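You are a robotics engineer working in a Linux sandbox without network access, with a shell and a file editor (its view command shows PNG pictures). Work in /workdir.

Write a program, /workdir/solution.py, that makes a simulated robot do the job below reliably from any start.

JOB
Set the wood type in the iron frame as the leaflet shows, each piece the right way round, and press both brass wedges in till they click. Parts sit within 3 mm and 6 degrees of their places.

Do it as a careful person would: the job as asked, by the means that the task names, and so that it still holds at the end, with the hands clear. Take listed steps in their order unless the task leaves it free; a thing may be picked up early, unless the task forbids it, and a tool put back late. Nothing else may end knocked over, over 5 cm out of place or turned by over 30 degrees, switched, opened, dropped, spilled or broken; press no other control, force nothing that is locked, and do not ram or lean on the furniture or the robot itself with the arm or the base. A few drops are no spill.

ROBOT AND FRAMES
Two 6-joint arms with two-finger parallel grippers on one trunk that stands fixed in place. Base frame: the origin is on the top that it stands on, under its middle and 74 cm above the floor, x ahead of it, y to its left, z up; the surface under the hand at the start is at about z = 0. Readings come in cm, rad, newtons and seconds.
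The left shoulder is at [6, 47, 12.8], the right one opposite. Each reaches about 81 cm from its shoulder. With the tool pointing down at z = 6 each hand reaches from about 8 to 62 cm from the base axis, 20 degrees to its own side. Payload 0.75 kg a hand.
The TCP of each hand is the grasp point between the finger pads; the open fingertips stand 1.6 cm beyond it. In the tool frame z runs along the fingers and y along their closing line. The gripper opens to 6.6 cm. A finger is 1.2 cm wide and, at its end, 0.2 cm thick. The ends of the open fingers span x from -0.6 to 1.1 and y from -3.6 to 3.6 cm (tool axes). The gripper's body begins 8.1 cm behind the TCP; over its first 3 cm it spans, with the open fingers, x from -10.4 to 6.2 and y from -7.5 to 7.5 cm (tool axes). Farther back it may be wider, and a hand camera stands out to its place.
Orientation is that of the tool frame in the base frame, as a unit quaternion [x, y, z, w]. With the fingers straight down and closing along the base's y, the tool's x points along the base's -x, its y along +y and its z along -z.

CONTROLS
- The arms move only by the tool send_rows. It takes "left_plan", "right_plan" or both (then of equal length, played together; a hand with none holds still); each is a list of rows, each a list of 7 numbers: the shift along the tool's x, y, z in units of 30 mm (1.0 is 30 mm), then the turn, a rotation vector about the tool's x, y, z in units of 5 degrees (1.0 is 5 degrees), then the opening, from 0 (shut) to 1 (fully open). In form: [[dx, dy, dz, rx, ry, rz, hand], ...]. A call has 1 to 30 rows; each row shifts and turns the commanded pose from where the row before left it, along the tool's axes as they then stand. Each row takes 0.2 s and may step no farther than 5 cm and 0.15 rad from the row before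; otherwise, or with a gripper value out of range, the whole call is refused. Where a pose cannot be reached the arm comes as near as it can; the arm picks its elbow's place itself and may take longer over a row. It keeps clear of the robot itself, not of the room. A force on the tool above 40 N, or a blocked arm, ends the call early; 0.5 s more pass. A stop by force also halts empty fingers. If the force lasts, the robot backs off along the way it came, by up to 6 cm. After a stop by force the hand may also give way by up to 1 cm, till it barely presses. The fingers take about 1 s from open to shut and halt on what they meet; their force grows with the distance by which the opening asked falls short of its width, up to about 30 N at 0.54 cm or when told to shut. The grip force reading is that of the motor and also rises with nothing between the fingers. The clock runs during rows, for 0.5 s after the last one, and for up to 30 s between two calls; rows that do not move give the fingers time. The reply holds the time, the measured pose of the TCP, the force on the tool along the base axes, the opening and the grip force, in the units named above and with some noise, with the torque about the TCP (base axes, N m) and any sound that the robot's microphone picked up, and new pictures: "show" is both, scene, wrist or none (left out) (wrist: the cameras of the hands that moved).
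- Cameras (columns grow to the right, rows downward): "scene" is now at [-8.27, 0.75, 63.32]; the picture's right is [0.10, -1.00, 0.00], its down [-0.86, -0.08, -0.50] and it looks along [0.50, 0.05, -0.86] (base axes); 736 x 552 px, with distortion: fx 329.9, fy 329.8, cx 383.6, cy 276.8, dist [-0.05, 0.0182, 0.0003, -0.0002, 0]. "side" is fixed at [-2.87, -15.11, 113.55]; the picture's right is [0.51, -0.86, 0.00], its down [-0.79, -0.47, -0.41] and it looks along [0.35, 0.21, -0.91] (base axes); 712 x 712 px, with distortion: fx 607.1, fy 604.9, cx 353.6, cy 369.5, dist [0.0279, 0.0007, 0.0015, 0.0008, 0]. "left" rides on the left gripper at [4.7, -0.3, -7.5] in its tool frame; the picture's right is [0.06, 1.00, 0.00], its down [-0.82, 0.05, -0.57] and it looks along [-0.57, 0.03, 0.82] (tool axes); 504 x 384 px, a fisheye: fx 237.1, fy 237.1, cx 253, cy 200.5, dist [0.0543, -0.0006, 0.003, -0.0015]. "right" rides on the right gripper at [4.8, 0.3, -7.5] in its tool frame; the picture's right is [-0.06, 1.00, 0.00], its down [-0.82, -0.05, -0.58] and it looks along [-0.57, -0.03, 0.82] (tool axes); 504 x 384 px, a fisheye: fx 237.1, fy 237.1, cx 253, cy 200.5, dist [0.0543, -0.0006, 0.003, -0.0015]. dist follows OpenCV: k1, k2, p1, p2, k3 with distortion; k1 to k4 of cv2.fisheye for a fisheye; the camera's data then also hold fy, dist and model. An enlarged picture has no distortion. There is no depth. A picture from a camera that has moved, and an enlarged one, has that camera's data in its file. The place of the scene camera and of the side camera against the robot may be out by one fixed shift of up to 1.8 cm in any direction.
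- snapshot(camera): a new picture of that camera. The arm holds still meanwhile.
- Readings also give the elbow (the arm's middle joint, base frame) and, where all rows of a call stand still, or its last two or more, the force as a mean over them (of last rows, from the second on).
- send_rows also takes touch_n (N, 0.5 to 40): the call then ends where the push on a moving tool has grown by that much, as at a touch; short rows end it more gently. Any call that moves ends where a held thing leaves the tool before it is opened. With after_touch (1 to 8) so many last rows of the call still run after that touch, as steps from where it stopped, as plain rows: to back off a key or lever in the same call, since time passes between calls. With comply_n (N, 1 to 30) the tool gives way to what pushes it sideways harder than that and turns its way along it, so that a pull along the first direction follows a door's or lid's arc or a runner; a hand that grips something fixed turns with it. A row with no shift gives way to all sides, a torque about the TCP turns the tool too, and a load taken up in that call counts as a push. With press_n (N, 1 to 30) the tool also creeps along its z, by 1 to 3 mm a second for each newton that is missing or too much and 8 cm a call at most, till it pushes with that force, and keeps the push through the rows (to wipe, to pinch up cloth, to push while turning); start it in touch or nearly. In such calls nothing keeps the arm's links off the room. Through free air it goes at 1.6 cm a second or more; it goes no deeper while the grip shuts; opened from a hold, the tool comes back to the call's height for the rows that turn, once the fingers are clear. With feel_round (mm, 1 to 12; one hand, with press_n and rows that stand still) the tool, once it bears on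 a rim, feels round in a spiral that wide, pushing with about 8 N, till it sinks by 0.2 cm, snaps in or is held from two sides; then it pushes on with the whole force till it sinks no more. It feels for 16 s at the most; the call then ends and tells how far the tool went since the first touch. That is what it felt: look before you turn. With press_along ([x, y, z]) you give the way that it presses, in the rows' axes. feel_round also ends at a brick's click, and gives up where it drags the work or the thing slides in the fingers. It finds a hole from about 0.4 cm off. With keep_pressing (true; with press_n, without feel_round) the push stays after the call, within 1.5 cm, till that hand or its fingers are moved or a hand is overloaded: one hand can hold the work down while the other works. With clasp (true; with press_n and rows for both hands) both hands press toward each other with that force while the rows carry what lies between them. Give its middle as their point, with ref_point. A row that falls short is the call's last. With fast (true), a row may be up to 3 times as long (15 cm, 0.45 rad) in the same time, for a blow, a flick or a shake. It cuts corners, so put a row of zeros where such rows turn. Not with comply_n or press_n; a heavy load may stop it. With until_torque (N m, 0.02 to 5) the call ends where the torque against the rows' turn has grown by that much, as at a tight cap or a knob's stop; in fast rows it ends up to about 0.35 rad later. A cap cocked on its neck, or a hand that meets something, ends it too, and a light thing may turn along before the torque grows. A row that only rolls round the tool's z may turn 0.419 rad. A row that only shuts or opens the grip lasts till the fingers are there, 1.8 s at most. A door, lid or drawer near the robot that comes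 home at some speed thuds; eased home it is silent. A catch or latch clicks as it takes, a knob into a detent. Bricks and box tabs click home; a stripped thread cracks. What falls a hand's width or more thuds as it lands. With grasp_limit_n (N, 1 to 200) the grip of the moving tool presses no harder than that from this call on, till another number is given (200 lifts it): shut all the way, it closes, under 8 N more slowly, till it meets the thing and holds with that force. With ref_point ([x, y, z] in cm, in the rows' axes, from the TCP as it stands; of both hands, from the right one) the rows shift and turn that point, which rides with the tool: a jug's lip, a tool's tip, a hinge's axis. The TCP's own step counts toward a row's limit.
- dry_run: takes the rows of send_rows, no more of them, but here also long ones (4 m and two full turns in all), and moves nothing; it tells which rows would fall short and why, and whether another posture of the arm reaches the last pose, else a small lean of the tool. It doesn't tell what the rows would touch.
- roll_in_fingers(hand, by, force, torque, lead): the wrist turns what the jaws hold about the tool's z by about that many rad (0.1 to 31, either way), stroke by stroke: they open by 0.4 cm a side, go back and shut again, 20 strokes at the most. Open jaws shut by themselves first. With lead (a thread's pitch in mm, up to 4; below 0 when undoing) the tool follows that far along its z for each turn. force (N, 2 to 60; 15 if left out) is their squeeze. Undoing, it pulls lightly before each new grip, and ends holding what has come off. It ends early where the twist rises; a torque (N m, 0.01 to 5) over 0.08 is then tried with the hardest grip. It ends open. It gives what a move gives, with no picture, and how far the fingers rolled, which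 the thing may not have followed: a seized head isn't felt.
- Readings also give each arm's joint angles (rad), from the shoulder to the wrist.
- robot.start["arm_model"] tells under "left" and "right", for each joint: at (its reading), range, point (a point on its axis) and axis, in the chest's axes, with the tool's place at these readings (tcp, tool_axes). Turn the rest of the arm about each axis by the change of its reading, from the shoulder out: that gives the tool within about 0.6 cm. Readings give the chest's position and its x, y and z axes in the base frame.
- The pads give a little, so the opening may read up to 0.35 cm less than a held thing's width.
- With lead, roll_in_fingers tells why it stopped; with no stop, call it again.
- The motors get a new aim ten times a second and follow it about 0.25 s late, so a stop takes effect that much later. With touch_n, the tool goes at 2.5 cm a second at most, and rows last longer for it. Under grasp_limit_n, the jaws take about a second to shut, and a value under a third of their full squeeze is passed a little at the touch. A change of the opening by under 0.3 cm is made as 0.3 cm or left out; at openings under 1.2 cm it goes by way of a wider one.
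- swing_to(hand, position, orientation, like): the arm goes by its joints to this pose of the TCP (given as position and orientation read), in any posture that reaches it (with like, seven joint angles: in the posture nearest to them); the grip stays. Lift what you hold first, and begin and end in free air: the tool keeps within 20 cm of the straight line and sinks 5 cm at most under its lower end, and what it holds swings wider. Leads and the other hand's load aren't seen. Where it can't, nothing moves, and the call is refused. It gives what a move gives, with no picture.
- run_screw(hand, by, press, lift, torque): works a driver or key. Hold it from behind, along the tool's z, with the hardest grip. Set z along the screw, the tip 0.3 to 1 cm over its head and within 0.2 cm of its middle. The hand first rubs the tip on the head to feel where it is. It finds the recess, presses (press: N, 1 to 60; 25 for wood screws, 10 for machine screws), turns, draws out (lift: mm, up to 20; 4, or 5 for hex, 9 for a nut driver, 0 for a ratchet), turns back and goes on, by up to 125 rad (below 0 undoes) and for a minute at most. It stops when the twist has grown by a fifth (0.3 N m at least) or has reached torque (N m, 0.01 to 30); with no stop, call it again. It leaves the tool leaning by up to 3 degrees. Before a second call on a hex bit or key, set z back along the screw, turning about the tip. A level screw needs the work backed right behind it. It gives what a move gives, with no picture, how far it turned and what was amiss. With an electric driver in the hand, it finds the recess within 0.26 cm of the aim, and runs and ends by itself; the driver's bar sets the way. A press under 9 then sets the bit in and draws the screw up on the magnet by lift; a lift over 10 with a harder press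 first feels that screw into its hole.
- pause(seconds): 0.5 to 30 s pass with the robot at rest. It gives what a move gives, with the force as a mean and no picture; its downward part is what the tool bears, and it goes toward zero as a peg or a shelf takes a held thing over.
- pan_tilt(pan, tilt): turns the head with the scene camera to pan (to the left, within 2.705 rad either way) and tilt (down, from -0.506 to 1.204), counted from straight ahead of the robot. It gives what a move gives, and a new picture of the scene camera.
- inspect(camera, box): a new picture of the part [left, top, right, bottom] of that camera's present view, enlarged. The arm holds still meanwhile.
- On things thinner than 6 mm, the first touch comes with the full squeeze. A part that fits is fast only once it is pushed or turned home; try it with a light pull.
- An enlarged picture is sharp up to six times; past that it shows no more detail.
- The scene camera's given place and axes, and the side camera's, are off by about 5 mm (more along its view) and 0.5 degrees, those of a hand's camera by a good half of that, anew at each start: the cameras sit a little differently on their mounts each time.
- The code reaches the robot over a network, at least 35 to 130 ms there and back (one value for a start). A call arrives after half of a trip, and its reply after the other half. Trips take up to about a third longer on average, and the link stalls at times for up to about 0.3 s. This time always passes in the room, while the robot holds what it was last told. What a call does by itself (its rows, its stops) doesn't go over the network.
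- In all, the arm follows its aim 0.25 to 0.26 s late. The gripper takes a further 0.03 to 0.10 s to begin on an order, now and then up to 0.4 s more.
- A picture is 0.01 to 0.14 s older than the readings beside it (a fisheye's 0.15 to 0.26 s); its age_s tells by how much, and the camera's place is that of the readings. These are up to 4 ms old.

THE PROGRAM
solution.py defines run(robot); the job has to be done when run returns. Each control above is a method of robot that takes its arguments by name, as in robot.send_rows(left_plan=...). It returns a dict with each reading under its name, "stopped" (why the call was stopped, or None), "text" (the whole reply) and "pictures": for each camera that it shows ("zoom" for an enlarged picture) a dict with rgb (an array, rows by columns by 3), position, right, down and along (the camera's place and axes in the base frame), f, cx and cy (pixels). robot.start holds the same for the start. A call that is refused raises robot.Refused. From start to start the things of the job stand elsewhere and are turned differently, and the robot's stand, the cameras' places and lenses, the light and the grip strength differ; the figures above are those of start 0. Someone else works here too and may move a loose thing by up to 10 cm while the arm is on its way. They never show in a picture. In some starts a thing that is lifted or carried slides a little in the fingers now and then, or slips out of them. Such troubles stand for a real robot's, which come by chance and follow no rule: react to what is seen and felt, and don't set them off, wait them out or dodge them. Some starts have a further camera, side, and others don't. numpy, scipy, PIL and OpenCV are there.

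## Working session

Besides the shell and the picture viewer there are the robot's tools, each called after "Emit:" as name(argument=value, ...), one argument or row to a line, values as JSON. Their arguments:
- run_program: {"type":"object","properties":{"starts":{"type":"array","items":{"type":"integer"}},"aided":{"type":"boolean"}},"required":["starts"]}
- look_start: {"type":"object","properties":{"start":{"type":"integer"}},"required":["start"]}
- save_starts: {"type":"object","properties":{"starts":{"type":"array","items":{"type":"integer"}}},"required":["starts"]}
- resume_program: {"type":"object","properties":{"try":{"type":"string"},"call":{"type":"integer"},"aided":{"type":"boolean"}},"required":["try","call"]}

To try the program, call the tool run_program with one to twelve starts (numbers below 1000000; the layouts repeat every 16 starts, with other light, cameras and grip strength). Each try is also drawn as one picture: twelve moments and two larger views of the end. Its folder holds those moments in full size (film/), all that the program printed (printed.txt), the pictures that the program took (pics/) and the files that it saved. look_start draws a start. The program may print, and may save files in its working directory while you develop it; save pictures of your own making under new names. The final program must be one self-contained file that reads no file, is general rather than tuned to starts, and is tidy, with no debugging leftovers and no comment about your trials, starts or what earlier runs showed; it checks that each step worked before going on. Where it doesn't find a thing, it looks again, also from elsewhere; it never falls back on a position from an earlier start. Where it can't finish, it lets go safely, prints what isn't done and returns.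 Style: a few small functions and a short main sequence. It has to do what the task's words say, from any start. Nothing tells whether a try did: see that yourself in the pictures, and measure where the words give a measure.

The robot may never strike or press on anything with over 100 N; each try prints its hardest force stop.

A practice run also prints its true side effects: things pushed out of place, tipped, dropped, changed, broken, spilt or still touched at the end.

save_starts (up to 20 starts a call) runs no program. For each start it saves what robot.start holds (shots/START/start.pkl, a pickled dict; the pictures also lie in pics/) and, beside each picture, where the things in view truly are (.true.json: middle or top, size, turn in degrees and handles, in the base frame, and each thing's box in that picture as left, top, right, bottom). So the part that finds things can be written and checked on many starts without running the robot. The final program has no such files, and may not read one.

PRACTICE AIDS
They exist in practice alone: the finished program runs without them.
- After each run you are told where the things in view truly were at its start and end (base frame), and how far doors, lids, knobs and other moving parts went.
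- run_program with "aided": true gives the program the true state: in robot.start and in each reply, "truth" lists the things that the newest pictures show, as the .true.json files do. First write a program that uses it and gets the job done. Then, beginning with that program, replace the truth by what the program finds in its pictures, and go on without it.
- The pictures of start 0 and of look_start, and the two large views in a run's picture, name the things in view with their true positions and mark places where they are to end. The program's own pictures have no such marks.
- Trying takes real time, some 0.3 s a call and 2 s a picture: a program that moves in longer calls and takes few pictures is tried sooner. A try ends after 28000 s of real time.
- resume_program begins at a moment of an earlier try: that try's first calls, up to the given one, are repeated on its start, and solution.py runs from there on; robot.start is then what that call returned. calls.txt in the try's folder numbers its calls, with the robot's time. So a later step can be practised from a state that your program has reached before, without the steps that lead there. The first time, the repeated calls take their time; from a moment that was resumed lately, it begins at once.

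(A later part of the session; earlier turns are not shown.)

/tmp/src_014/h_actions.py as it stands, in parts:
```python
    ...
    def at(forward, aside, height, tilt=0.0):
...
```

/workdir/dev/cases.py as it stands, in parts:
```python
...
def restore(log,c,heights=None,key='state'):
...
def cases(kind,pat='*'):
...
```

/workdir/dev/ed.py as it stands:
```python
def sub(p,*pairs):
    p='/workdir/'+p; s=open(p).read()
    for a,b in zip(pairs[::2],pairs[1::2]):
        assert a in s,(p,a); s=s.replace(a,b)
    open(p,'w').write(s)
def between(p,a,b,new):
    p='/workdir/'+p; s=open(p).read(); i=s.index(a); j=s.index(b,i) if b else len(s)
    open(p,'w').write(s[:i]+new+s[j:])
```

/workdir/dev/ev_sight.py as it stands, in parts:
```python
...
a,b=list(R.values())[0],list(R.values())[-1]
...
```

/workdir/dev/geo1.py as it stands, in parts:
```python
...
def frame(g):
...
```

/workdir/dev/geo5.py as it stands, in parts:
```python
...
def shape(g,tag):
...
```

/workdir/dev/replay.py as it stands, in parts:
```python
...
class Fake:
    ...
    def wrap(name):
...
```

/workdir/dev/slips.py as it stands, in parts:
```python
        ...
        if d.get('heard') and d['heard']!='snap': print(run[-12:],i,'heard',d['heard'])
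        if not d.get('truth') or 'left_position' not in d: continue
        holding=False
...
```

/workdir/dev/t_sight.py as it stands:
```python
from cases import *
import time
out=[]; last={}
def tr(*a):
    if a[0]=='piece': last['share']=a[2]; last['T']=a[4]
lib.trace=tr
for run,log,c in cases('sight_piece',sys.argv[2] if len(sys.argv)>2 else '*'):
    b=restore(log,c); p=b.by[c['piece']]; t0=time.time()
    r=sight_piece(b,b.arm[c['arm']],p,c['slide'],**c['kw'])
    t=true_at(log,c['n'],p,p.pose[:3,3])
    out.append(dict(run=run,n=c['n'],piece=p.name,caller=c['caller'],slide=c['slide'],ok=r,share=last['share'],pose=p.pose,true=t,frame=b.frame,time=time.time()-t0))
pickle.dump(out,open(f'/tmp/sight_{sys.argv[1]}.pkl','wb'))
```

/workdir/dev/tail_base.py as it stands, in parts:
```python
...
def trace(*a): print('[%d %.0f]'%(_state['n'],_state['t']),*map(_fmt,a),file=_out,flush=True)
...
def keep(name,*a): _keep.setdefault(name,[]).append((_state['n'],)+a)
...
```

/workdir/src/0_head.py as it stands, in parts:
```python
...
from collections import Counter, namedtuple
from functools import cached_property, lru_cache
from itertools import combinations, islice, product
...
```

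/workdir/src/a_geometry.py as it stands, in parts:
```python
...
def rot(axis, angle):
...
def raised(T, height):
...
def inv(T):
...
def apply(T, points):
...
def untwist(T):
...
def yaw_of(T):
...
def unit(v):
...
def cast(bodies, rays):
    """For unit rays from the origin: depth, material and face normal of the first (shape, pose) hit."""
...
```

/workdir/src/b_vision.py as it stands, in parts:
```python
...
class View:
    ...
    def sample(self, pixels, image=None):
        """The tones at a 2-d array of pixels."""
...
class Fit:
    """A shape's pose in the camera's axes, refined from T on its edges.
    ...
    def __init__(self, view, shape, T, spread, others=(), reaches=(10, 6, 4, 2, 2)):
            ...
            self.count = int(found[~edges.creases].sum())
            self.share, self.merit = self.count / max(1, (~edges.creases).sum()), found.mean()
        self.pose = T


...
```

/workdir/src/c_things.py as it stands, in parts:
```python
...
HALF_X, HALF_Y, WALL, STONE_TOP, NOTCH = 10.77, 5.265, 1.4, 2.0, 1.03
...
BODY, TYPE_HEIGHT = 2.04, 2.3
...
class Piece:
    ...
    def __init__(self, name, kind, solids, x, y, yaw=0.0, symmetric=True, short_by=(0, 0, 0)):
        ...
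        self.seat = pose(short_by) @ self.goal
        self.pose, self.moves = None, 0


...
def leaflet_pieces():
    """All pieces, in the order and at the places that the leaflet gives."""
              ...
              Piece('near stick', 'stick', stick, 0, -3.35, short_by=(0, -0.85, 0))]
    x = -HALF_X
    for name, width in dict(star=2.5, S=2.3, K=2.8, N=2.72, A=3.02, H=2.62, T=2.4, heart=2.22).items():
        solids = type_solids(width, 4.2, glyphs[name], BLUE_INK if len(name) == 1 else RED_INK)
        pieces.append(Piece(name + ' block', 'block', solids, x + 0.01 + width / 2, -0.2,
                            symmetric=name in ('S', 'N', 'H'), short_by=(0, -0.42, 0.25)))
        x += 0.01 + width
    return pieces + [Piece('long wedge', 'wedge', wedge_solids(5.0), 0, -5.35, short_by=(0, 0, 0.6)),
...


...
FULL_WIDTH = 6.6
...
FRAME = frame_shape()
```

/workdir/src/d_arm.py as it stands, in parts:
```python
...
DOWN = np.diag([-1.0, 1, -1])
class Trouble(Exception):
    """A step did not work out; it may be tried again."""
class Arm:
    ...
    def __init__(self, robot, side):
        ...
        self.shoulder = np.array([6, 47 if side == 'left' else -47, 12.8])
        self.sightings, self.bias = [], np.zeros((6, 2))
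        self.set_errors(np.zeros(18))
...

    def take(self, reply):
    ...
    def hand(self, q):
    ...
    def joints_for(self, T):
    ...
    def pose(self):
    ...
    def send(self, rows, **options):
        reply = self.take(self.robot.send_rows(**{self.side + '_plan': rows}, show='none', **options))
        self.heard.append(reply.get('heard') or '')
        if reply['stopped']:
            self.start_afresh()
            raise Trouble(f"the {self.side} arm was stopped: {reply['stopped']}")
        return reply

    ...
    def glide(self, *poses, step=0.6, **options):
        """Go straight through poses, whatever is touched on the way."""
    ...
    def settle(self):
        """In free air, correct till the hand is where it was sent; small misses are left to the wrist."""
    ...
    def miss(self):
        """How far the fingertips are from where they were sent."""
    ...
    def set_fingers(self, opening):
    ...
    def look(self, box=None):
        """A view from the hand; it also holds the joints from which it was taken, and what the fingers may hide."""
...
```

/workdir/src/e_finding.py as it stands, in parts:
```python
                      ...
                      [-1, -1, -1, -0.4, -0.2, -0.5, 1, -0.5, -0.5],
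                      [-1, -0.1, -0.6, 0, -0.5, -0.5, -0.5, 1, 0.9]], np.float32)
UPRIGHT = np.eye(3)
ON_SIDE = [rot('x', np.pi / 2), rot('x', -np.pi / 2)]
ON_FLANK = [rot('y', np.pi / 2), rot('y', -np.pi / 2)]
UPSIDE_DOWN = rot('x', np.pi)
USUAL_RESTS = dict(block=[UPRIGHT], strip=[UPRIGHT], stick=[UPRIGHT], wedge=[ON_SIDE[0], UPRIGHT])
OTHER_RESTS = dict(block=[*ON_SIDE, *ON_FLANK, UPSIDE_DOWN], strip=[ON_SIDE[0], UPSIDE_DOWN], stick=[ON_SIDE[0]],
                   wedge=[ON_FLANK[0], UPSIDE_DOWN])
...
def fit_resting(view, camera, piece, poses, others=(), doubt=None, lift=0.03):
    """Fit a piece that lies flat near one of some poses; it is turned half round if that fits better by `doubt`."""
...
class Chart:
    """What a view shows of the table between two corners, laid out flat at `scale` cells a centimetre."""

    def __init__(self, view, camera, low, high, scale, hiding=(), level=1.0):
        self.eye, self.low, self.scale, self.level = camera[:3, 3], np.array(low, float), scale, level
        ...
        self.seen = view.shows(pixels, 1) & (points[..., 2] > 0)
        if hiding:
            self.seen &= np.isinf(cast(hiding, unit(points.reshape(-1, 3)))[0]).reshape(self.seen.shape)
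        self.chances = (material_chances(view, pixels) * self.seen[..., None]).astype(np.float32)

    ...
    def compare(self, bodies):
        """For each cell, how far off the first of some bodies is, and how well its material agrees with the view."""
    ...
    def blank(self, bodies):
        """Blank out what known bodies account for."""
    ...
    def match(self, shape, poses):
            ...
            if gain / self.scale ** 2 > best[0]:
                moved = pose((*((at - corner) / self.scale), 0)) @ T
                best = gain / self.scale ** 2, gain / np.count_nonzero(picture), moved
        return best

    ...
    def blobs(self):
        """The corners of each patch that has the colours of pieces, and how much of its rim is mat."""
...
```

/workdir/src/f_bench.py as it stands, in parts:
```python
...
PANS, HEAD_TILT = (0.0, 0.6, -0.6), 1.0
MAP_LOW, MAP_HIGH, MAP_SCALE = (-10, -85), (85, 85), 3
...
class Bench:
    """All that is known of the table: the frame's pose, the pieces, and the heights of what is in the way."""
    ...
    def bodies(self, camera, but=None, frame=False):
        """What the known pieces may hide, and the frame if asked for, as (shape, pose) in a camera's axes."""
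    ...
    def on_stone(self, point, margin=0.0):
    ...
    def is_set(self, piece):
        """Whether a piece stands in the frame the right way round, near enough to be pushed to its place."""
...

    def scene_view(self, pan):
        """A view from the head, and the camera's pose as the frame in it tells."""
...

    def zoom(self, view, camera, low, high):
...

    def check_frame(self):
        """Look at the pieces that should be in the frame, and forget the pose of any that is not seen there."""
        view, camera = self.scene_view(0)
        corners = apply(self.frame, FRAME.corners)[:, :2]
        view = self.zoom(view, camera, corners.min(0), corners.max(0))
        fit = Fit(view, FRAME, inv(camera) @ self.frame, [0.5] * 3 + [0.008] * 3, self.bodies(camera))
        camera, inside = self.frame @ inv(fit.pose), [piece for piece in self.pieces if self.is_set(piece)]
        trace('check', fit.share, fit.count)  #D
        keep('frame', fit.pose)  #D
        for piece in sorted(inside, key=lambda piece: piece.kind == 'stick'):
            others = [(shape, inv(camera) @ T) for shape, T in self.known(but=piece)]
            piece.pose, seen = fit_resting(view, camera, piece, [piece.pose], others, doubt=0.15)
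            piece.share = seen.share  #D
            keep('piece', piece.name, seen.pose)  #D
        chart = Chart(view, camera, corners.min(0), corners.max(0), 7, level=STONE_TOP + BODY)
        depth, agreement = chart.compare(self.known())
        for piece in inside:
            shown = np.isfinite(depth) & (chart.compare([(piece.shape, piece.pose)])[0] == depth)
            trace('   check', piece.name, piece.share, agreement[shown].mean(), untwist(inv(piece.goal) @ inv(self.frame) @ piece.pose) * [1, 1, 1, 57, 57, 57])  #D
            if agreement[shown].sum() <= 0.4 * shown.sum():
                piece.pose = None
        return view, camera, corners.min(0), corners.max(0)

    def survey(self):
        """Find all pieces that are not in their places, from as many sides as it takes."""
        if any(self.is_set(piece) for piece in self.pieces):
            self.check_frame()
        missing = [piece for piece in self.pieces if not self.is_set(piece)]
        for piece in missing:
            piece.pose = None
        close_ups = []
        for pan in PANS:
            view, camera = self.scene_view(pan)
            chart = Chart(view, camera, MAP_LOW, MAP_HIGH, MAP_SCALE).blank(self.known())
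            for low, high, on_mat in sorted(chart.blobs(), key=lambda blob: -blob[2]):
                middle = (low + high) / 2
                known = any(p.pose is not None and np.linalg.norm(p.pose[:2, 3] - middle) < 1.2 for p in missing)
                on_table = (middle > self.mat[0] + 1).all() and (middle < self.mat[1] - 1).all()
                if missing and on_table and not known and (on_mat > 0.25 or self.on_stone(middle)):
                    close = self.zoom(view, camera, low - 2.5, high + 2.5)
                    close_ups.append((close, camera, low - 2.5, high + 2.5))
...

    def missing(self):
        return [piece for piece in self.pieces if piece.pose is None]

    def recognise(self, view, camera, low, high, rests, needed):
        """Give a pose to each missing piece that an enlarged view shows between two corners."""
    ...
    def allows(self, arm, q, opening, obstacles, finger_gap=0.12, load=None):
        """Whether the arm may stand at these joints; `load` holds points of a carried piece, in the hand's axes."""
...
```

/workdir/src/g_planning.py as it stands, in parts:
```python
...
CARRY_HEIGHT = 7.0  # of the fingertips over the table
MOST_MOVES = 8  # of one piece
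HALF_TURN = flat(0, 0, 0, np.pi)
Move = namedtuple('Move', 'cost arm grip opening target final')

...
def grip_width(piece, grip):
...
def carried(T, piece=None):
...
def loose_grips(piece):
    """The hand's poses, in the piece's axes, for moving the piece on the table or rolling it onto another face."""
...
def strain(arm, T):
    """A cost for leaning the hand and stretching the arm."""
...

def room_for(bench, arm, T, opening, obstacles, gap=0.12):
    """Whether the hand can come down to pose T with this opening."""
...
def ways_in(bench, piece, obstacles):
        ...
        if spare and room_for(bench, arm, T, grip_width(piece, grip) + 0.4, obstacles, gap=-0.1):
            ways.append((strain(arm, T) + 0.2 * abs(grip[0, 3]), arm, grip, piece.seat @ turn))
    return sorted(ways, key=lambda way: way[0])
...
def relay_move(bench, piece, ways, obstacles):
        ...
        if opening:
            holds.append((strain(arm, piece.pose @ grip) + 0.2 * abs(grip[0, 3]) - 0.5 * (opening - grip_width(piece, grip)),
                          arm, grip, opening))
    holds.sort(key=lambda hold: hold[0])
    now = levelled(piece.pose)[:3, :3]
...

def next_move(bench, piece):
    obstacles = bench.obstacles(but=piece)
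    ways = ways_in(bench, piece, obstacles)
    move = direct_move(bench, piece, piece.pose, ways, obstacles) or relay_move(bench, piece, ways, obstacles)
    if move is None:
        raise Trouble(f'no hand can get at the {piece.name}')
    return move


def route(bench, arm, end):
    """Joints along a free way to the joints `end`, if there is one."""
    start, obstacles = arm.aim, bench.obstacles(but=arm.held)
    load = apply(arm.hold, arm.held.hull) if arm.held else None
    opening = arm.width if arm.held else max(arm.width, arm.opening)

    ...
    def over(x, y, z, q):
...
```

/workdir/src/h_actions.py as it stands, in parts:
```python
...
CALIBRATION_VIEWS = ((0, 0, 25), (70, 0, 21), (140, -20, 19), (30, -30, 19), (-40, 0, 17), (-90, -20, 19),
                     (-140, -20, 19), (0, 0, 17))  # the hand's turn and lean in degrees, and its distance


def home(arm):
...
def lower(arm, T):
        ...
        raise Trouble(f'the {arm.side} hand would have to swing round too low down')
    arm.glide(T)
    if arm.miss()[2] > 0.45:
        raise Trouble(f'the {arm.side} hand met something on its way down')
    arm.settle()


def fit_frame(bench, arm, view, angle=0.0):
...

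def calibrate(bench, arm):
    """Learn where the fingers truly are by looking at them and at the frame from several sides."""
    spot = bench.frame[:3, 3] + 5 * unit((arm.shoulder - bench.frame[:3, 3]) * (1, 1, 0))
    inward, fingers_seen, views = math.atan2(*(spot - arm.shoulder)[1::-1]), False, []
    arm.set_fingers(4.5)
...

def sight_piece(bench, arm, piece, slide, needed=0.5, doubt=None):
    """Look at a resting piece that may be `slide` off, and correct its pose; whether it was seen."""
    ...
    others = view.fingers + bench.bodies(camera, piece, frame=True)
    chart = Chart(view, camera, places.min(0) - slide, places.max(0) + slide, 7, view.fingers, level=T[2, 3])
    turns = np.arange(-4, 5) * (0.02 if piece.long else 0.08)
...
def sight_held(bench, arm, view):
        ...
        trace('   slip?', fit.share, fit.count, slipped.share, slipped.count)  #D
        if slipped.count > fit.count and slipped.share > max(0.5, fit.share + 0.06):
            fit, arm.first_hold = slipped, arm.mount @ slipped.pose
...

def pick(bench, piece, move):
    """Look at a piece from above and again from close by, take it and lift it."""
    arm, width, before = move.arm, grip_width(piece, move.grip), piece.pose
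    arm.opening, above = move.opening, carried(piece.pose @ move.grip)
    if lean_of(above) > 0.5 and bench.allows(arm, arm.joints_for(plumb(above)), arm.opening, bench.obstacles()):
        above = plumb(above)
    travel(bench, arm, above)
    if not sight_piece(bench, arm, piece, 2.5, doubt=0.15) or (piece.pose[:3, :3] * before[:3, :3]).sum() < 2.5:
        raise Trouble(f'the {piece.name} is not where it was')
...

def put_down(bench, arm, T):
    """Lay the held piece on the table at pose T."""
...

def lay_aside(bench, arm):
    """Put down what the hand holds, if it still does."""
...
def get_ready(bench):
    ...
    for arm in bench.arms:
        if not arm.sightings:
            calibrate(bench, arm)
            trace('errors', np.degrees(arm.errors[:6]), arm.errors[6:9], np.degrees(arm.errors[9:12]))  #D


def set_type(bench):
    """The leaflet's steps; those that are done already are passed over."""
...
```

```bash
cd /workdir/dev && python - <<'E'
from ed import *
sub('src/h_actions.py','if slipped.count > fit.count and slipped.share > max(0.5, fit.share + 0.06):','if slipped.count > fit.count and slipped.share > max(0.5, fit.share + 0.14):',
'''    spot = bench.frame[:3, 3] + 5 * unit((arm.shoulder - bench.frame[:3, 3]) * (1, 1, 0))
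''','''    home_way = (arm.shoulder - bench.frame[:3, 3]) * (1, 1, 0)
    spot = bench.frame[:3, 3] + max(5, np.linalg.norm(home_way) - 56) * unit(home_way)
''','''    arm.glide(T)
    if arm.miss()[2] > 0.45:
        raise Trouble(f'the {arm.side} hand met something on its way down')
    arm.settle()
''','''    arm.glide(T)
    if arm.miss()[2] < 0.9:
        arm.settle()
    if arm.miss()[2] > 0.5:
        raise Trouble(f'the {arm.side} hand met something on its way down')
''')
between('src/g_planning.py','def next_move','def route','''def next_move(bench, piece):
    """Straight into the frame, unless that can't be done or strains the arm much more than going by way of the table."""
    obstacles = bench.obstacles(but=piece)
    ways = ways_in(bench, piece, obstacles)
    move = direct_move(bench, piece, piece.pose, ways, obstacles)
    if move is None or (move.cost > RELAY_COST and piece.moves < 2):
        relay = relay_move(bench, piece, ways, obstacles)
        move = relay if move is None or (relay and relay.cost + RELAY_COST < move.cost) else move
    if move is None:
        raise Trouble(f'no hand can get at the {piece.name}')
    return move


''')
sub('src/g_planning.py','MOST_MOVES = 8  # of one piece\n','MOST_MOVES = 8  # of one piece\nRELAY_COST = 2.8  # of an extra move, on the scale of `strain`\n')
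between('src/f_bench.py','    def check_frame(','    def missing(','''    def check_frame(self):
        """Forget the pose of any piece that should be in the frame and is not seen there; returns the close-up."""
        view, camera = self.scene_view(0)
        corners = apply(self.frame, FRAME.corners)[:, :2]
        low, high = corners.min(0), corners.max(0)
        view = self.zoom(view, camera, low, high)
        fit = Fit(view, FRAME, inv(camera) @ self.frame, [0.5] * 3 + [0.008] * 3, self.bodies(camera))
        camera, shares = self.frame @ inv(fit.pose), {}
        trace('check', fit.share, fit.count)  #D
        keep('frame', fit.pose)  #D
        for piece in sorted(filter(self.is_set, self.pieces), key=lambda piece: piece.kind == 'stick'):
            others = [(shape, inv(camera) @ T) for shape, T in self.known(but=piece)]
            piece.pose, seen = fit_resting(view, camera, piece, [piece.pose], others, doubt=0.15)
            shares[piece] = seen.share
            keep('piece', piece.name, seen.pose)  #D
        chart = Chart(view, camera, low, high, 7, level=STONE_TOP + BODY)
        depth, agreement = chart.compare(self.known())
        for piece, share in shares.items():
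            shown = np.isfinite(depth) & (chart.compare([(piece.shape, piece.pose)])[0] == depth)
            trace('   check', piece.name, share, agreement[shown].mean(), untwist(inv(piece.goal) @ inv(self.frame) @ piece.pose) * [1, 1, 1, 57, 57, 57])  #D
            if agreement[shown].sum() <= (1 - share) * shown.sum():
                piece.pose = None
        return view, camera, low, high

    def survey(self):
        """Find all pieces that are not in their places, from as many sides as it takes."""
        close_ups = [self.check_frame()]
        sought = [piece for piece in self.pieces if not self.is_set(piece)]
        for piece in sought:
            piece.pose = None
        self.recognise(*close_ups[0], [USUAL_RESTS], 0.62)
        for pan in PANS:
            if not self.missing():
                return
            view, camera = self.scene_view(pan)
            chart = Chart(view, camera, MAP_LOW, MAP_HIGH, MAP_SCALE).blank(self.known())
            for low, high, on_mat in sorted(chart.blobs(), key=lambda blob: -blob[2]):
                middle = (low + high) / 2
                known = any(p.pose is not None and np.linalg.norm(p.pose[:2, 3] - middle) < 1.2 for p in sought)
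                on_table = (middle > self.mat[0] + 1).all() and (middle < self.mat[1] - 1).all()
                if self.missing() and on_table and not known and (on_mat > 0.25 or self.on_stone(middle, 3)):
                    close_ups.append((self.zoom(view, camera, low - 2.5, high + 2.5), camera, low - 2.5, high + 2.5))
                    self.recognise(*close_ups[-1], [USUAL_RESTS], 0.68)
        for needed, close_up in product((0.58, 0.4), close_ups):
            self.recognise(*close_up, [USUAL_RESTS, OTHER_RESTS], needed)

''')
E
cat > t_tmp.py <<'E'
from cases import *
import time
# re-discovery in the frame: forget set pieces one at a time
def tr(*a):
    if a[0]=='match': M.append(a[1])
lib.trace=tr
rng=np.random.default_rng(0)
for run,log,c in cases('check_frame',sys.argv[1]):
    b=restore(log,c,c['heights']); cu=b.check_frame()
    inside=[p for p in b.pieces if b.is_set(p)]
    for p in b.pieces:
        if p not in inside: p.pose=None
    res=[]
    for p in [None]+list(rng.choice(inside,min(3,len(inside)),replace=False)):
        M=[]; t0=time.time()
        if p: T=p.pose; p.pose=None
        before=set(b.missing()); b.recognise(*cu,[USUAL_RESTS],0.62); new=before-set(b.missing())
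        if p is None: print(run,c['n'],'nothing:',[q.name for q in new],M[:2],'%.1fs'%(time.time()-t0))
        else: print('    ',p.name,'->',[q.name for q in new],b.is_set(p),None if p.pose is None else (p.pose-T)[:3,3],M[-1:],'%.1fs'%(time.time()-t0))
        for q in new: q.pose=None
        if p: p.pose=T
E
export OMP_NUM_THREADS=1 OPENBLAS_NUM_THREADS=1; time python t_tmp.py 016_start6,016_start8,017_start11,017_start13
```

```text
016_start6 423 nothing: [] [] 0.1s
     K block -> ['K block'] True [ 0.03  0.01 -0.06] [[('K block', 11.0, np.float64(0.64)), ('heart block', 3.7, np.float64(0.22))]] 0.5s
     T block -> ['T block'] True [ 0.09 -0.07 -0.11] [[('T block', 11.9, np.float64(0.76)), ('heart block', 7.1, np.float64(0.43))]] 0.5s
     N block -> ['N block'] True [ 0.11  0.08 -0.12] [[('N block', 10.0, np.float64(0.63)), ('heart block', 3.0, np.float64(0.18))]] 0.3s
016_start6 488 nothing: [] [] 0.1s
     heart block -> [] False None [[('heart block', 8.7, np.float64(0.55)), ('long wedge', 0.0, np.float64(0.0))]] 0.1s
     T block -> [] False None [[('T block', 8.5, np.float64(0.57)), ('long wedge', 0.0, np.float64(0.0))]] 0.1s
     diamond strip -> [] False None [[('long wedge', 0.0, np.float64(0.0)), ('short wedge', 0.0, np.float64(0.0))]] 0.2s
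016_start6 608 nothing: [] [] 0.1s
     A block -> [] False None [[('A block', 10.0, np.float64(0.57))]] 0.1s
     N block -> [] False None [[('N block', 9.4, np.float64(0.59))]] 0.1s
     heart block -> [] False None [[('heart block', 7.8, np.float64(0.51))]] 0.1s
016_start8 121 nothing: [] [] 0.1s
     diamond strip -> ['diamond strip'] True [-0.05  0.01  0.08] [[('diamond strip', 60.7, np.float64(0.91)), ('near stick', 14.7, np.float64(0.2))]] 0.6s
     far stick -> ['far stick'] True [ 0. -0.  0.] [[('far stick', 69.0, np.float64(0.95)), ('near stick', 69.0, np.float64(0.95))]] 0.3s
016_start8 181 nothing: [] [] 0.1s
     far stick -> ['far stick'] True [-0.   -0.    0.01] [[('far stick', 45.7, np.float64(0.63))]] 0.3s
     diamond strip -> [] False None [[('star block', 4.9, np.float64(0.26)), ('heart block', 4.8, np.float64(0.27))]] 0.3s
     near stick -> ['near stick'] True [-0.  0.  0.] [[('near stick', 53.1, np.float64(0.77))]] 0.3s
016_start8 564 nothing: [] [] 0.1s
     H block -> [] False None [[('H block', 8.7, np.float64(0.49))]] 0.1s
     diamond strip -> [] False None [[]] 0.1s
     long wedge -> ['long wedge'] False [ 0.4 -0.1  0.6] [[('long wedge', 12.6, np.float64(0.83))]] 0.2s
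017_start11 202 nothing: [] [] 0.1s
     far stick -> ['far stick'] True [-0.   -0.    0.01] [[('far stick', 47.1, np.float64(0.66)), ('near stick', 47.1, np.float64(0.66))]] 0.3s
     diamond strip -> [] False None [[('star block', 4.6, np.float64(0.24)), ('heart block', 4.5, np.float64(0.25))]] 0.3s
017_start11 227 nothing: [] [] 0.1s
     diamond strip -> [] False None [[('star block', 4.6, np.float64(0.24)), ('heart block', 4.5, np.float64(0.25))]] 0.3s
     far stick -> ['far stick'] True [-0.   -0.    0.01] [[('far stick', 47.4, np.float64(0.66)), ('near stick', 47.4, np.float64(0.66))]] 0.3s
017_start11 611 nothing: [] [] 0.1s
     near stick -> [] False None [[]] 0.1s
     T block -> [] False None [[('T block', 8.5, np.float64(0.54))]] 0.1s
     far stick -> [] False None [[]] 0.1s
017_start13 239 nothing: [] [] 0.1s
     S block -> [] False None [[('S block', 9.3, np.float64(0.61)), ('K block', 8.0, np.float64(0.45))]] 0.2s
     far stick -> [] False None [[('T block', 5.4, np.float64(0.31)), ('A block', 5.4, np.float64(0.26))]] 0.2s
     diamond strip -> [] False None [[('heart block', 4.7, np.float64(0.27)), ('T block', 2.7, np.float64(0.15))]] 0.2s
017_start13 515 nothing: [] [] 0.1s
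     diamond strip -> [] False None [[]] 0.1s
     short wedge -> ['short wedge'] False [ 0.25  0.07 -0.2 ] [[('short wedge', 8.6, np.float64(0.76))]] 0.3s
     S block -> [] False None [[('S block', 7.4, np.float64(0.49))]] 0.1s
real	0m51.645s
user	0m51.543s
sys	0m0.535s
```

```bash
cd /workdir/dev && python - <<'E'
from ed import *
sub('src/e_finding.py','''                moved = pose((*((at - corner) / self.scale), 0)) @ T
                best = gain / self.scale ** 2, gain / np.count_nonzero(picture), moved
''','''                under = self.chances[at[1]:at[1] + picture.shape[0], at[0]:at[0] + picture.shape[1]][picture > 0]
                share = gain / max(under.sum(), 0.65 * len(under))
                best = gain / self.scale ** 2, share, pose((*((at - corner) / self.scale), 0)) @ T
''')
sub('src/f_bench.py','self.recognise(*close_ups[0], [USUAL_RESTS], 0.62)','self.recognise(*close_ups[0], [USUAL_RESTS], 0.68)')
E
sed -i 's/0.62)/0.68)/' t_tmp.py; export OMP_NUM_THREADS=1 OPENBLAS_NUM_THREADS=1; time python t_tmp.py 016_start6,016_start8,017_start11,017_start13 | sed 's/np.float64//g; s/np.float32//g' | cut -c1-150; cat t_survey.py
```

```text
016_start6 423 nothing: [] [] 0.1s
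     K block -> ['K block'] True [ 0.03  0.01 -0.06] [[('K block', 11.0, (0.86)), ('heart block', 3.7, 0.34)]] 0.5s
     T block -> ['T block'] True [ 0.09 -0.07 -0.11] [[('T block', 11.9, (0.91)), ('heart block', 7.1, (0.59))]] 0.5s
     N block -> ['N block'] True [ 0.11  0.08 -0.12] [[('N block', 10.0, (0.82)), ('heart block', 3.0, 0.28)]] 0.3s
016_start6 488 nothing: [] [] 0.1s
     heart block -> ['heart block'] True [ 0.  0. -0.] [[('heart block', 8.7, 0.85), ('long wedge', 0.0, 0.0)]] 0.4s
     T block -> ['T block'] True [-0.01  0.01 -0.  ] [[('T block', 8.5, 0.88), ('long wedge', 0.0, 0.0)]] 0.4s
     diamond strip -> ['diamond strip'] True [-0.01  0.    0.01] [[('diamond strip', 36.9, (0.9))]] 0.6s
016_start6 608 nothing: [] [] 0.1s
     A block -> ['A block'] True [ 0.01 -0.    0.  ] [[('A block', 10.0, (0.86))]] 0.5s
     N block -> ['N block'] True [ 0.05  0.08 -0.  ] [[('N block', 9.4, (0.84))]] 0.3s
     heart block -> ['heart block'] True [ 0.   -0.01  0.  ] [[('heart block', 7.8, 0.79)]] 0.3s
016_start8 121 nothing: [] [] 0.1s
     diamond strip -> ['diamond strip'] True [-0.05  0.01  0.08] [[('diamond strip', 60.7, (0.92)), ('near stick', 14.7, 0.31)]] 0.6s
     far stick -> ['far stick'] True [ 0. -0.  0.] [[('far stick', 69.0, (0.98)), ('near stick', 69.0, (0.98))]] 0.3s
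016_start8 181 nothing: [] [] 0.1s
     far stick -> ['far stick'] True [-0.   -0.    0.01] [[('far stick', 45.7, 0.97)]] 0.3s
     diamond strip -> ['diamond strip'] True [-0. -0.  0.] [[('diamond strip', 37.8, 0.87)]] 0.5s
     near stick -> ['near stick'] True [-0.  0.  0.] [[('near stick', 53.1, (0.98))]] 0.3s
016_start8 564 nothing: [] [] 0.1s
     H block -> ['H block'] True [0.04 0.02 0.  ] [[('H block', 8.7, 0.75)]] 0.3s
     diamond strip -> ['diamond strip'] True [-0.02  0.    0.02] [[('diamond strip', 37.7, 0.86)]] 0.6s
     long wedge -> ['long wedge'] False [ 0.4 -0.1  0.6] [[('long wedge', 12.6, (0.92))]] 0.2s
017_start11 202 nothing: [] [] 0.1s
     far stick -> ['far stick'] True [-0.   -0.    0.01] [[('far stick', 47.1, (0.99)), ('near stick', 47.1, (0.99))]] 0.3s
     diamond strip -> ['diamond strip'] True [-0.  0.  0.] [[('diamond strip', 38.0, 0.87), ('near stick', 6.1, 0.13)]] 0.5s
017_start11 227 nothing: [] [] 0.1s
     diamond strip -> ['diamond strip'] True [-0.01 -0.    0.01] [[('diamond strip', 38.0, 0.87), ('near stick', 6.1, 0.13)]] 0.5s
     far stick -> ['far stick'] True [-0.   -0.    0.01] [[('far stick', 47.4, (0.99)), ('near stick', 47.4, (0.99))]] 0.3s
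017_start11 611 nothing: [] [] 0.1s
     near stick -> ['near stick'] True [-0. -0.  0.] [[('near stick', 40.3, 0.88)]] 0.3s
     T block -> ['T block'] True [-0.   -0.02 -0.  ] [[('T block', 8.5, 0.83)]] 0.4s
     far stick -> [] False None [[]] 0.1s
017_start13 239 nothing: [] [] 0.1s
     S block -> ['S block'] True [ 0.07  0.01 -0.1 ] [[('S block', 9.3, (0.82)), ('K block', 8.0, (0.59))]] 0.5s
     far stick -> ['far stick'] True [ 0.   -0.    0.01] [[('far stick', 40.8, 0.9)]] 0.3s
     diamond strip -> ['diamond strip'] True [-0. -0.  0.] [[('diamond strip', 35.2, 0.86)]] 0.5s
017_start13 515 nothing: [] [] 0.1s
     diamond strip -> ['diamond strip'] True [-0.01  0.    0.01] [[('diamond strip', 36.9, (0.88))]] 0.5s
     short wedge -> ['short wedge'] False [ 0.25  0.07 -0.2 ] [[('short wedge', 8.6, (0.91))]] 0.3s
     S block -> ['S block'] True [ 0. -0.  0.] [[('S block', 7.4, 0.75)]] 0.4s
from data import *
import time,sys
class Fake:
    """replays scene pictures; a zoom is a recorded one that holds the box, else an upscaled crop"""
    def __init__(s,log):
        s.start=log[0][2]; s.P={kw['pan']:d for n,kw,d in log if n=='pan_tilt'}; s.Z=[(kw['box'],d) for n,kw,d in log if n=='inspect']; s.n=0
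    def pan_tilt(s,pan,tilt): s.pan=pan; return s.P[pan]
    def inspect(s,camera,box):
        s.n+=1
        for b,d in s.Z:
            m=(box[2]-box[0])*0.25
            if s.pan==0 and b[0]<=box[0]+m and b[1]<=box[1]+m*.75 and b[2]>=box[2]-m and b[3]>=box[3]-m*.75: return d
        s.n+=100
        return {'pictures':{'zoom':s.P[s.pan]['pictures']['scene']}}
LOG=[]
def trace(*a): LOG.append(a)
def keep(*a): LOG.append(a)
import lib; lib.trace=trace; lib.keep=keep
ims=[]
for run in RUNS:
    log=load_run(run); ts=things(log); LOG.clear(); t0=time.time()
    R=Fake(log); B=Bench(R); B.map_table(); B.survey()
    E=[]
    for p in B.pieces:
        if p.pose is None: print('  missing',p.name); continue
        t=min((t for t in ts if piece_of(t['name']).shape.corners.shape==p.shape.corners.shape and np.allclose(piece_of(t['name']).shape.corners,p.shape.corners)),key=lambda t:np.linalg.norm(p.pose[:2,3]-t['centre'][:2]))
        P=true_poses(t)[0]; a=np.degrees(wrap(yaw_of(p.pose)-yaw_of(P),np.pi if p.symmetric else 2*np.pi))
        E.append([*(p.pose[:2,3]-P[:2,3]),a])
        if p.kind=='wedge': print('   ',p.name,'head',np.degrees(wrap(np.arctan2(p.pose[1,2],p.pose[0,2])-np.radians(t['yaw']))).round(),p.pose[2,2].round(),[np.round(l[2],2) for l in LOG if l[0]=='merits' and l[1]==p.name],end='')
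    E=np.array(E); E[:,:2]-=np.median(E[:,:2],0)
    acc=[l[1] for l in LOG if l[0]=='match' and l[1]]
    print('\n',run[-7:],'zooms',R.n,'max err',np.abs(E).max(0),np.array(B.sides),'shares',np.sort([l[0][2] for l in acc]),'%.1fs'%(time.time()-t0))
    ims.append((B.heights*8+(B.heights>0)*30).T[::-1,::-1])
save(grid(ims[:6],3,0.6))
real	0m55.541s
user	0m55.483s
sys	0m0.638s
```

```bash
cd /workdir/dev && python - <<'E'
from ed import *
sub('src/b_vision.py','found.mean()','found.sum() / (len(found) + 30)')
E
cat > t_tmp.py <<'E'
from cases import *
rows=[]
def tr(*a):
    if a[0]=='   check': rows.append((run,c['n'],*a[1:]))
lib.trace=tr
for run,log,c in cases('check_frame'):
    if c['n']<len(log)-3: continue
    b=restore(log,c,c['heights']); b.check_frame()
for name in [p.name for p in leaflet_pieces()]:
    E=np.array([r[-1] for r in rows if r[2]==name]); E[:,5]=(E[:,5]+90)%180-90
    print(name,len(E),E[:,[0,1,5]].mean(0),np.abs(E[:,[0,1,5]]).max(0))
E
export OMP_NUM_THREADS=1 OPENBLAS_NUM_THREADS=1; python t_tmp.py & python t_sight.py new; python ev_sight.py old new | grep -v ^old; wait
```

```text
diamond strip 10 [-0.04  0.02  0.02] [0.07 0.06 0.08]
far stick 10 [-0.04  0.21 -0.1 ] [0.09 0.55 1.27]
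near stick 10 [-0.04 -0.05  0.16] [0.09 0.65 1.37]
star block 10 [ 0.03 -0.03 -0.02] [0.05 0.45 0.34]
S block 10 [ 0.03 -0.04 -0.27] [0.05 0.61 1.13]
K block 10 [-0.   -0.03  0.02] [0.03 0.58 0.27]
N block 10 [ 0.03 -0.09  0.21] [0.06 0.73 0.52]
A block 10 [-0.05 -0.03 -0.1 ] [0.07 0.51 0.37]
H block 9 [-0.07  0.   -0.06] [0.12 0.05 0.15]
T block 9 [-0.11  0.02  0.02] [0.15 0.04 0.24]
heart block 9 [-0.15 -0.    0.04] [0.19 0.06 0.56]
long wedge 9 [0.01 0.04 0.14] [0.04 0.06 1.3 ]
short wedge 9 [-0.    0.07 -1.48] [0.01 0.18 4.6 ]
time 0.11043572693127687
new pick 2.5 block 94 fail 1 share [0.   0.7  0.92] err [0.07 0.17 0.2 ] z [0.05 0.22] yaw [0.32 1.09]
new pick 2.5 stick 26 fail 0 share [0.74 0.79 0.94] err [0.4  0.72 0.79] z [0.   0.01] yaw [0.24 0.8 ]
new pick 2.5 strip 11 fail 0 share [0.63 0.68 0.81] err [0.1  0.2  0.22] z [0.16 0.31] yaw [0.33 0.63]
new pick 2.5 wedge 25 fail 0 share [0.64 0.65 0.74] err [0.08 0.23 0.26] z [0.   0.24] yaw [0.29 0.84]
new pick 0.8 block 93 fail 0 share [0.7  0.75 0.95] err [0.07 0.19 0.26] z [0.07 0.33] yaw [0.32 1.  ]
new pick 0.8 stick 26 fail 1 share [0.03 0.69 0.79] err [0.5  0.79 0.98] z [0.   0.01] yaw [0.21 0.96]
new pick 0.8 strip 11 fail 1 share [0.66 0.71 0.82] err [0.11 0.22 0.23] z [0.11 0.33] yaw [0.35 0.65]
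new pick 0.8 wedge 25 fail 1 share [0.58 0.62 0.82] err [0.12 0.41 0.57] z [0.03 0.15] yaw [0.49 1.67]
new insert 1.2 block 84 fail 0 share [0.51 0.53 0.73] err [0.05 0.1  0.29] z [0.04 0.16] yaw [0.26 1.01]
new insert 1.2 stick 22 fail 0 share [0.39 0.42 0.67] err [0.16 0.22 0.23] z [0.   0.01] yaw [0.29 1.58]
new insert 1.2 strip 11 fail 0 share [0.53 0.55 0.62] err [0.06 0.17 0.18] z [0.11 0.25] yaw [0.32 0.64]
new insert 1.2 wedge 18 fail 0 share [0.57 0.65 0.8 ] err [0.09 0.19 0.27] z [0.1 0.1] yaw [0.41 1.41]
time 0.39199222684441126
016_start5 100 far stick pick 0.8 0.67 0.71 [-0.31  0.   -0.  ] [-0.12  0.05 -0.01] -0.3 -0.1 
016_start5 127 far stick pick 2.5 0.67 0.76 [-0.5   0.02 -0.01] [-0.24 -0.02 -0.01] 0.3 0.3 
016_start7 80 diamond strip pick 0.8 0.66 0.66 [-0.09 -0.1  -0.22] [-0.09 -0.11 -0.22] 0.1 0.1 
016_start8 118 far stick insert 1.2 0.32 0.54 [0.02 0.06 0.  ] [ 0.07 -0.06 -0.  ] 0.7 0.4 
016_start8 177 star block pick 2.5 0.00 0.00 [ 3.55 -7.76 -0.05] [ 3.56 -7.76 -0.05] -1.3 -1.3 
016_start8 503 long wedge insert 1.2 0.78 0.82 [ 0.   -0.09 -0.1 ] [-0.02  0.06 -0.1 ] 0.7 -1.3 
017_start10 314 H block insert 1.2 0.61 0.56 [ 0.29 -0.23  0.6 ] [ 0.04  0.02 -0.05] -0.5 -0.4 
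017_start11 223 near stick pick 0.8 0.03 0.03 [1.63 8.8  0.  ] [1.62 8.81 0.  ] -0.7 -0.7 
017_start11 534 long wedge pick 0.8 0.60 0.60 [0.13 0.05 0.24] [0.14 0.06 0.24] 0.2 0.2 
017_start11 576 short wedge pick 0.8 0.70 0.72 [-0.01  0.02 -0.  ] [ 0.05 -0.31 -0.02] 0.1 -0.5 
017_start13 343 H block insert 1.2 0.44 0.56 [ 0.06 -0.06 -0.07] [ 0.28 -0.09 -0.02] -0.2 -0.1 
017_start14 333 H block insert 1.2 0.09 0.71 [ 0.11  0.55 -0.05] [-0.02 -0.   -0.01] 0.0 -0.4 
017_start15 100 diamond strip insert 1.2 0.62 0.53 [-0.01 -0.02 -0.09] [ 0.05 -0.17 -0.25] 0.5 0.0 
017_start15 129 far stick insert 1.2 0.33 0.68 [0.07 0.07 0.  ] [ 0.14 -0.19  0.  ] -0.7 -0.3 
017_start15 372 T block pick 0.8 0.69 0.70 [-0.04 -0.05  0.11] [-0.03 -0.06  0.02] 0.6 0.5 
```

```bash
cd /workdir/dev && python - <<'E'
from ed import *
sub('src/c_things.py','    x = -HALF_X\n','    x = 0.02 - HALF_X\n','x + 0.01 + width / 2','x + width / 2','x += 0.01 + width','x += width',
'self.pose, self.moves = None, 0','self.pose, self.moves, self.failed = None, 0, []')
sub('src/e_finding.py','scale, hiding=(), level=1.0','scale, level=1.0','''        if hiding:
            self.seen &= np.isinf(cast(hiding, unit(points.reshape(-1, 3)))[0]).reshape(self.seen.shape)
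''','''        self.seen &= np.isinf(cast(view.fingers, unit(points.reshape(-1, 3)))[0]).reshape(self.seen.shape)
''')
sub('src/h_actions.py','7, view.fingers, level=','7, level=')
between('src/f_bench.py','    def survey(','    def missing(','''    def survey(self):
        """Find all pieces that are not in their places, from as many sides as it takes."""
        close_ups = [self.check_frame()]
        for piece in self.pieces:
            piece.pose = piece.pose if self.is_set(piece) else None
        self.recognise(*close_ups[0], [USUAL_RESTS], 0.68)
        for pan in PANS:
            if self.missing():
                close_ups += self.scan(*self.scene_view(pan))
        for needed, close_up in product((0.6, 0.45), close_ups):
            self.recognise(*close_up, [USUAL_RESTS, OTHER_RESTS], needed)

    def scan(self, view, camera):
        """Try each patch of colour in a view for missing pieces that lie as usual; returns the close-ups."""
        close_ups, blobs = [], Chart(view, camera, MAP_LOW, MAP_HIGH, MAP_SCALE).blank(self.known()).blobs()
        for low, high, on_mat in sorted(blobs, key=lambda blob: -blob[2]):
            middle, low, high = (low + high) / 2, low - 2.5, high + 2.5
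            known = any(p.pose is not None and np.linalg.norm(p.pose[:2, 3] - middle) < 1.2 for p in self.pieces)
            on_table = (middle > self.mat[0] + 1).all() and (middle < self.mat[1] - 1).all()
            if self.missing() and on_table and not known and (on_mat > 0.25 or self.on_stone(middle, 3)):
                close_ups.append((view if view.fingers else self.zoom(view, camera, low, high), camera, low, high))
                self.recognise(*close_ups[-1], [USUAL_RESTS], 0.68)
        return close_ups

''')
sub('src/f_bench.py','''    def scene_view(self, pan):''','''    def sits_true(self, piece):
        """Whether a piece is within 3 mm and 6 degrees of its place; a stick, hardly seen, is held by its neighbours."""
        if not self.is_set(piece):
            return False
        off = inv(piece.goal) @ inv(self.frame) @ piece.pose
        return piece.kind == 'stick' or (np.hypot(*off[:2, 3]) < 0.3 and abs(wrap(yaw_of(off), np.pi)) < np.radians(6))

    def scene_view(self, pan):''')
sub('src/g_planning.py','''def room_for(''','''def wariness(piece, arm, grip):
    """A cost for an arm, and more so for a grip, that has failed with the piece before."""
    return sum(0.5 + np.allclose(move.grip, grip) for move in piece.failed if move.arm is arm)


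def room_for(''','ways.append((strain(arm, T) + 0.2 * abs(grip[0, 3]), arm','ways.append((strain(arm, T) + 0.2 * abs(grip[0, 3]) + wariness(piece, arm, grip), arm',
'''            holds.append((strain(arm, piece.pose @ grip) + 0.2 * abs(grip[0, 3]) - 0.5 * (opening - grip_width(piece, grip)),
                          arm, grip, opening))
''','''            cost = strain(arm, piece.pose @ grip) + 0.2 * abs(grip[0, 3]) + wariness(piece, arm, grip)
            holds.append((cost - 0.5 * (opening - grip_width(piece, grip)), arm, grip, opening))
''')
between('src/h_actions.py','def calibrate(','def sight_piece(','''def hover(bench, arm, spot, yaw, lean, distance):
    """Take the hand to where its camera looks at a spot, if there is room; whether it went."""
    outward = math.atan2(*(spot - arm.shoulder)[1::-1])
    turn = rot('z', outward + np.radians(yaw)) @ DOWN @ rot('y', -np.radians(lean))
    T = pose(spot - turn @ (arm.mount[:3, 3] + distance * arm.mount[:3, 2]), turn)
    if not bench.allows(arm, arm.joints_for(T), FULL_WIDTH, bench.obstacles(), finger_gap=1.5):
        return False
    travel(bench, arm, T)
    return True


def calibrate(bench, arm):
    """Learn where the fingers truly are by looking at them and at the frame from several sides."""
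    inward = (arm.shoulder - bench.frame[:3, 3]) * (1, 1, 0)
    spot, fingers_seen, views = bench.frame[:3, 3] + max(5, np.linalg.norm(inward) - 56) * unit(inward), False, []
    arm.set_fingers(4.5)
    for angles in CALIBRATION_VIEWS:
        if hover(bench, arm, spot, *angles):
            fingers_seen = fingers_seen or sight_fingers(arm)
            if fingers_seen:
                views.append(arm.look())
                sight_frame(bench, arm, views[-1:], 0.14 if len(arm.sightings) < 2 else 0.08)
    arm.sightings = []
    sight_frame(bench, arm, views)
    if len(arm.sightings) < 4:
        raise Trouble(f'the {arm.side} hand could not make out the frame')
    arm.calibrated = True


def search_by_hand(bench):
    """Look for the pieces that the head cannot see with the hands' cameras."""
    for arm, (x, y) in product(bench.arms, SEARCH_SPOTS):
        arm.opening = FULL_WIDTH
        if bench.missing() and hover(bench, arm, np.array([x, y * np.sign(arm.shoulder[1]), 0]), 0, -15, 26):
            view = arm.look()
            for close_up in bench.scan(view, arm.camera(view)):
                bench.recognise(*close_up, [USUAL_RESTS, OTHER_RESTS], 0.6)


''')
sub('src/h_actions.py','''and its distance
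''','''and its distance
SEARCH_SPOTS = ((26, 64), (42, 52), (30, 30), (44, 20), (20, 8), (42, 0))  # on each arm's own side
''','''        if not arm.sightings:
            calibrate(bench, arm)
''','''        if not arm.calibrated:
            calibrate(bench, arm)
''','''np.degrees(arm.errors[9:12]))  #D
''','''np.degrees(arm.errors[9:12]))  #D
    search_by_hand(bench)
''')
sub('src/d_arm.py','self.sightings, self.bias = [], np.zeros((6, 2))','self.sightings, self.calibrated, self.bias = [], False, np.zeros((6, 2))')
between('src/h_actions.py','def put_down(','def lay_aside(','''def set_down(arm):
    """Lower the held piece straight down till it rests on the table or on something else, and let go."""
    while arm.held:
        foot = apply(arm.hand(arm.aim) @ arm.hold, arm.held.shape.corners)[:, 2].min()
        if foot < -0.05 or arm.miss()[2] > 0.5:
            return let_go(arm, 1.2)
        arm.glide(raised(arm.hand(arm.aim), -min(0.5, foot + 0.1)), step=0.3)


def put_down(bench, arm, T):
    """Lay the held piece on the table at pose T."""
    travel(bench, arm, carried(T @ inv(arm.hold), arm.held))
    sight_held(bench, arm, arm.look())
    lower(arm, raised(T @ inv(arm.hold), 0.8))
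    set_down(arm)
    rise(arm)


''')
sub('src/h_actions.py','''        pick(bench, piece, move)
        piece.moves += 1
        if move.final:
            insert(bench, move.arm, move.target)
        else:
            put_down(bench, move.arm, move.target)
''','''        try:
            pick(bench, piece, move)
            piece.moves += 1
            (insert if move.final else put_down)(bench, move.arm, move.target)
        except Trouble:
            piece.failed.append(move)
            raise
''')
between('src/h_actions.py','def set_type(',None,'''def confirm(bench, pieces, is_right):
    """Check from the head, with the hands out of the way, that pieces are where they belong."""
    clear_hands(bench)
    bench.check_frame()
    for piece in pieces:
        if not is_right(piece):
            raise Trouble(f'the {piece.name} is not seen in its place')


def set_type(bench):
    """The leaflet's steps; those that are done already are passed over."""
    strip, far_stick, near_stick, *blocks, long_wedge, short_wedge = bench.pieces
    set_piece(bench, strip)
    set_piece(bench, far_stick)
    push(bench, [far_stick, strip], (0, -0.9, 0.7), (0, 1.9, 0.7))
    for piece in [near_stick] + blocks:
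        set_piece(bench, piece)
    push(bench, [near_stick] + blocks, (0, -5.78, 1.0), (0, -4.4, 0.8))
    push(bench, blocks[::-1], (11.1, -0.2, 1.2), (10.0, -0.2, 1.2))
    confirm(bench, bench.pieces[:-2], bench.is_set)
    for wedge in (long_wedge, short_wedge):
        set_piece(bench, wedge)
        press(bench, wedge)
    confirm(bench, bench.pieces, bench.sits_true)


def give_up(bench):
    """Leave the hands empty and clear, and say what is left to do."""
    for arm in bench.arms:
        for step in (partial(lay_aside, bench), set_down, partial(park, bench)):
            try:
                step(arm)
            except Exception as trouble:
                print(f'Trouble in clearing the {arm.side} hand: {trouble}.')
    for piece in bench.pieces:
        if not bench.sits_true(piece):
            print(f'Not done: the {piece.name} is not in its place.')
        elif piece.kind == 'wedge' and piece.name not in bench.done:
            print(f'Not done: the {piece.name} was not heard to click.')


def run(robot):
    bench, troubles = Bench(robot), Counter()
    while max(troubles.values(), default=0) < 4 and sum(troubles.values()) < 30:
        try:
            get_ready(bench)
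            set_type(bench)
            return print('The type is set, and both wedges have clicked.')
        except Exception as trouble:
            print(f'Looking again, because {trouble}.')
            trace('TROUBLE', trouble)  #D
            isinstance(trouble, Trouble) or __import__('traceback').print_exc(file=__import__('sys').stdout)  #D
            troubles[str(trouble)] += 1
    give_up(bench)
''')
sub('src/0_head.py','cached_property, lru_cache','cached_property, lru_cache, partial')
E
grep -n "Refused" ../src/*.py; cat tail_p1.py | head -30
```

```text
def _main(robot):
    arms=[Arm(robot,s) for s in ('left','right')]
    for a in arms:
        q=a.joints_for(pose((27,a.shoulder[1],32),DOWN))
        up=a.joints_for(raised(a.pose,max(0,30-a.pose[2,3])))
        a.follow(a.line(a.aim,up,3)+a.line(up,q,3)); trace(a.side,a.miss())
    for pan in (0.6,-0.6,0):
        r=robot.pan_tilt(pan=pan,tilt=1.0)
    v=View(r['pictures']['scene'])
    if robot.start.get('truth'):
        T=[t for t in r['truth'] if 'wedge' in t['name']]+[t for t in r['truth'] if 'block' in t['name']][::2]+[t for t in r['truth'] if 'stri' in t['name']]
        for t in T:
            c=v.project(apply(inv(v.pose),t['centre'])); h=np.array([92,69])
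            c=np.clip(c,h,v.size-h)
            robot.inspect(camera='scene',box=[int(x) for x in np.r_[c-h,c+h]])
```

```bash
cd /workdir/dev && python - <<'E'
from ed import *
sub('src/d_arm.py','''        reply = self.take(self.robot.send_rows(**{self.side + '_plan': rows}, show='none', **options))
        self.heard.append(reply.get('heard') or '')
''','''        try:
            reply = self.take(self.robot.send_rows(**{self.side + '_plan': rows}, show='none', **options))
        except self.robot.Refused as refusal:
            reply = {'stopped': refusal}
        self.heard.append(reply.get('heard') or '')
''')
E
cat > tail_p3.py <<'E'
# topple some pieces on purpose, then do the job
def roll_over(bench,piece,rest):
    obstacles=bench.obstacles(but=piece); holds=[]
    for arm,grip in product(bench.arms,loose_grips(piece)):
        o=opening_for(bench,arm,piece.pose@grip,grip_width(piece,grip),obstacles)
        if o: holds.append((strain(arm,piece.pose@grip),arm,grip,o))
    holds.sort(key=lambda h:h[0])
    spots=list(islice(free_poses(bench,piece,rest,obstacles),900)); _rng.shuffle(spots)
    for T in spots:
        for c,arm,grip,o in holds:
            if room_for(bench,arm,T@grip,grip_width(piece,grip)+1.0,obstacles):
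                trace('ROLL',piece.name,T[:3,3],T[2,:3]); pick(bench,piece,Move(c,arm,grip,o,T,False)); put_down(bench,arm,T); return
    print('cannot roll',piece.name)
import random
_job=_main
def _main(robot):
    global _rng,Bench
    _rng=random.Random(int(robot.start['left_position'][0]*100)); B=Bench; bench=B(robot); get_ready(bench); P=bench.pieces
    blocks=_rng.sample(P[3:11],3)
    plan=[(P[0],_rng.choice(ON_SIDE)),(blocks[0],_rng.choice(ON_FLANK)),(blocks[1],_rng.choice(ON_SIDE)),(blocks[2],_rng.choice(ON_FLANK)),(blocks[2],UPSIDE_DOWN),(_rng.choice(P[11:]),_rng.choice([UPSIDE_DOWN,UPRIGHT]))]
    for piece,rest in plan:
        try: roll_over(bench,piece,rest); print('rolled',piece.name,rest[2].round())
        except Trouble as t: print('roll failed',piece.name,t); get_ready(bench)
    clear_hands(bench); trace('ROLLED'); Bench=lambda r:bench
    _job(robot)
E
python build.py p3
```

```text
built 1833 lines
```

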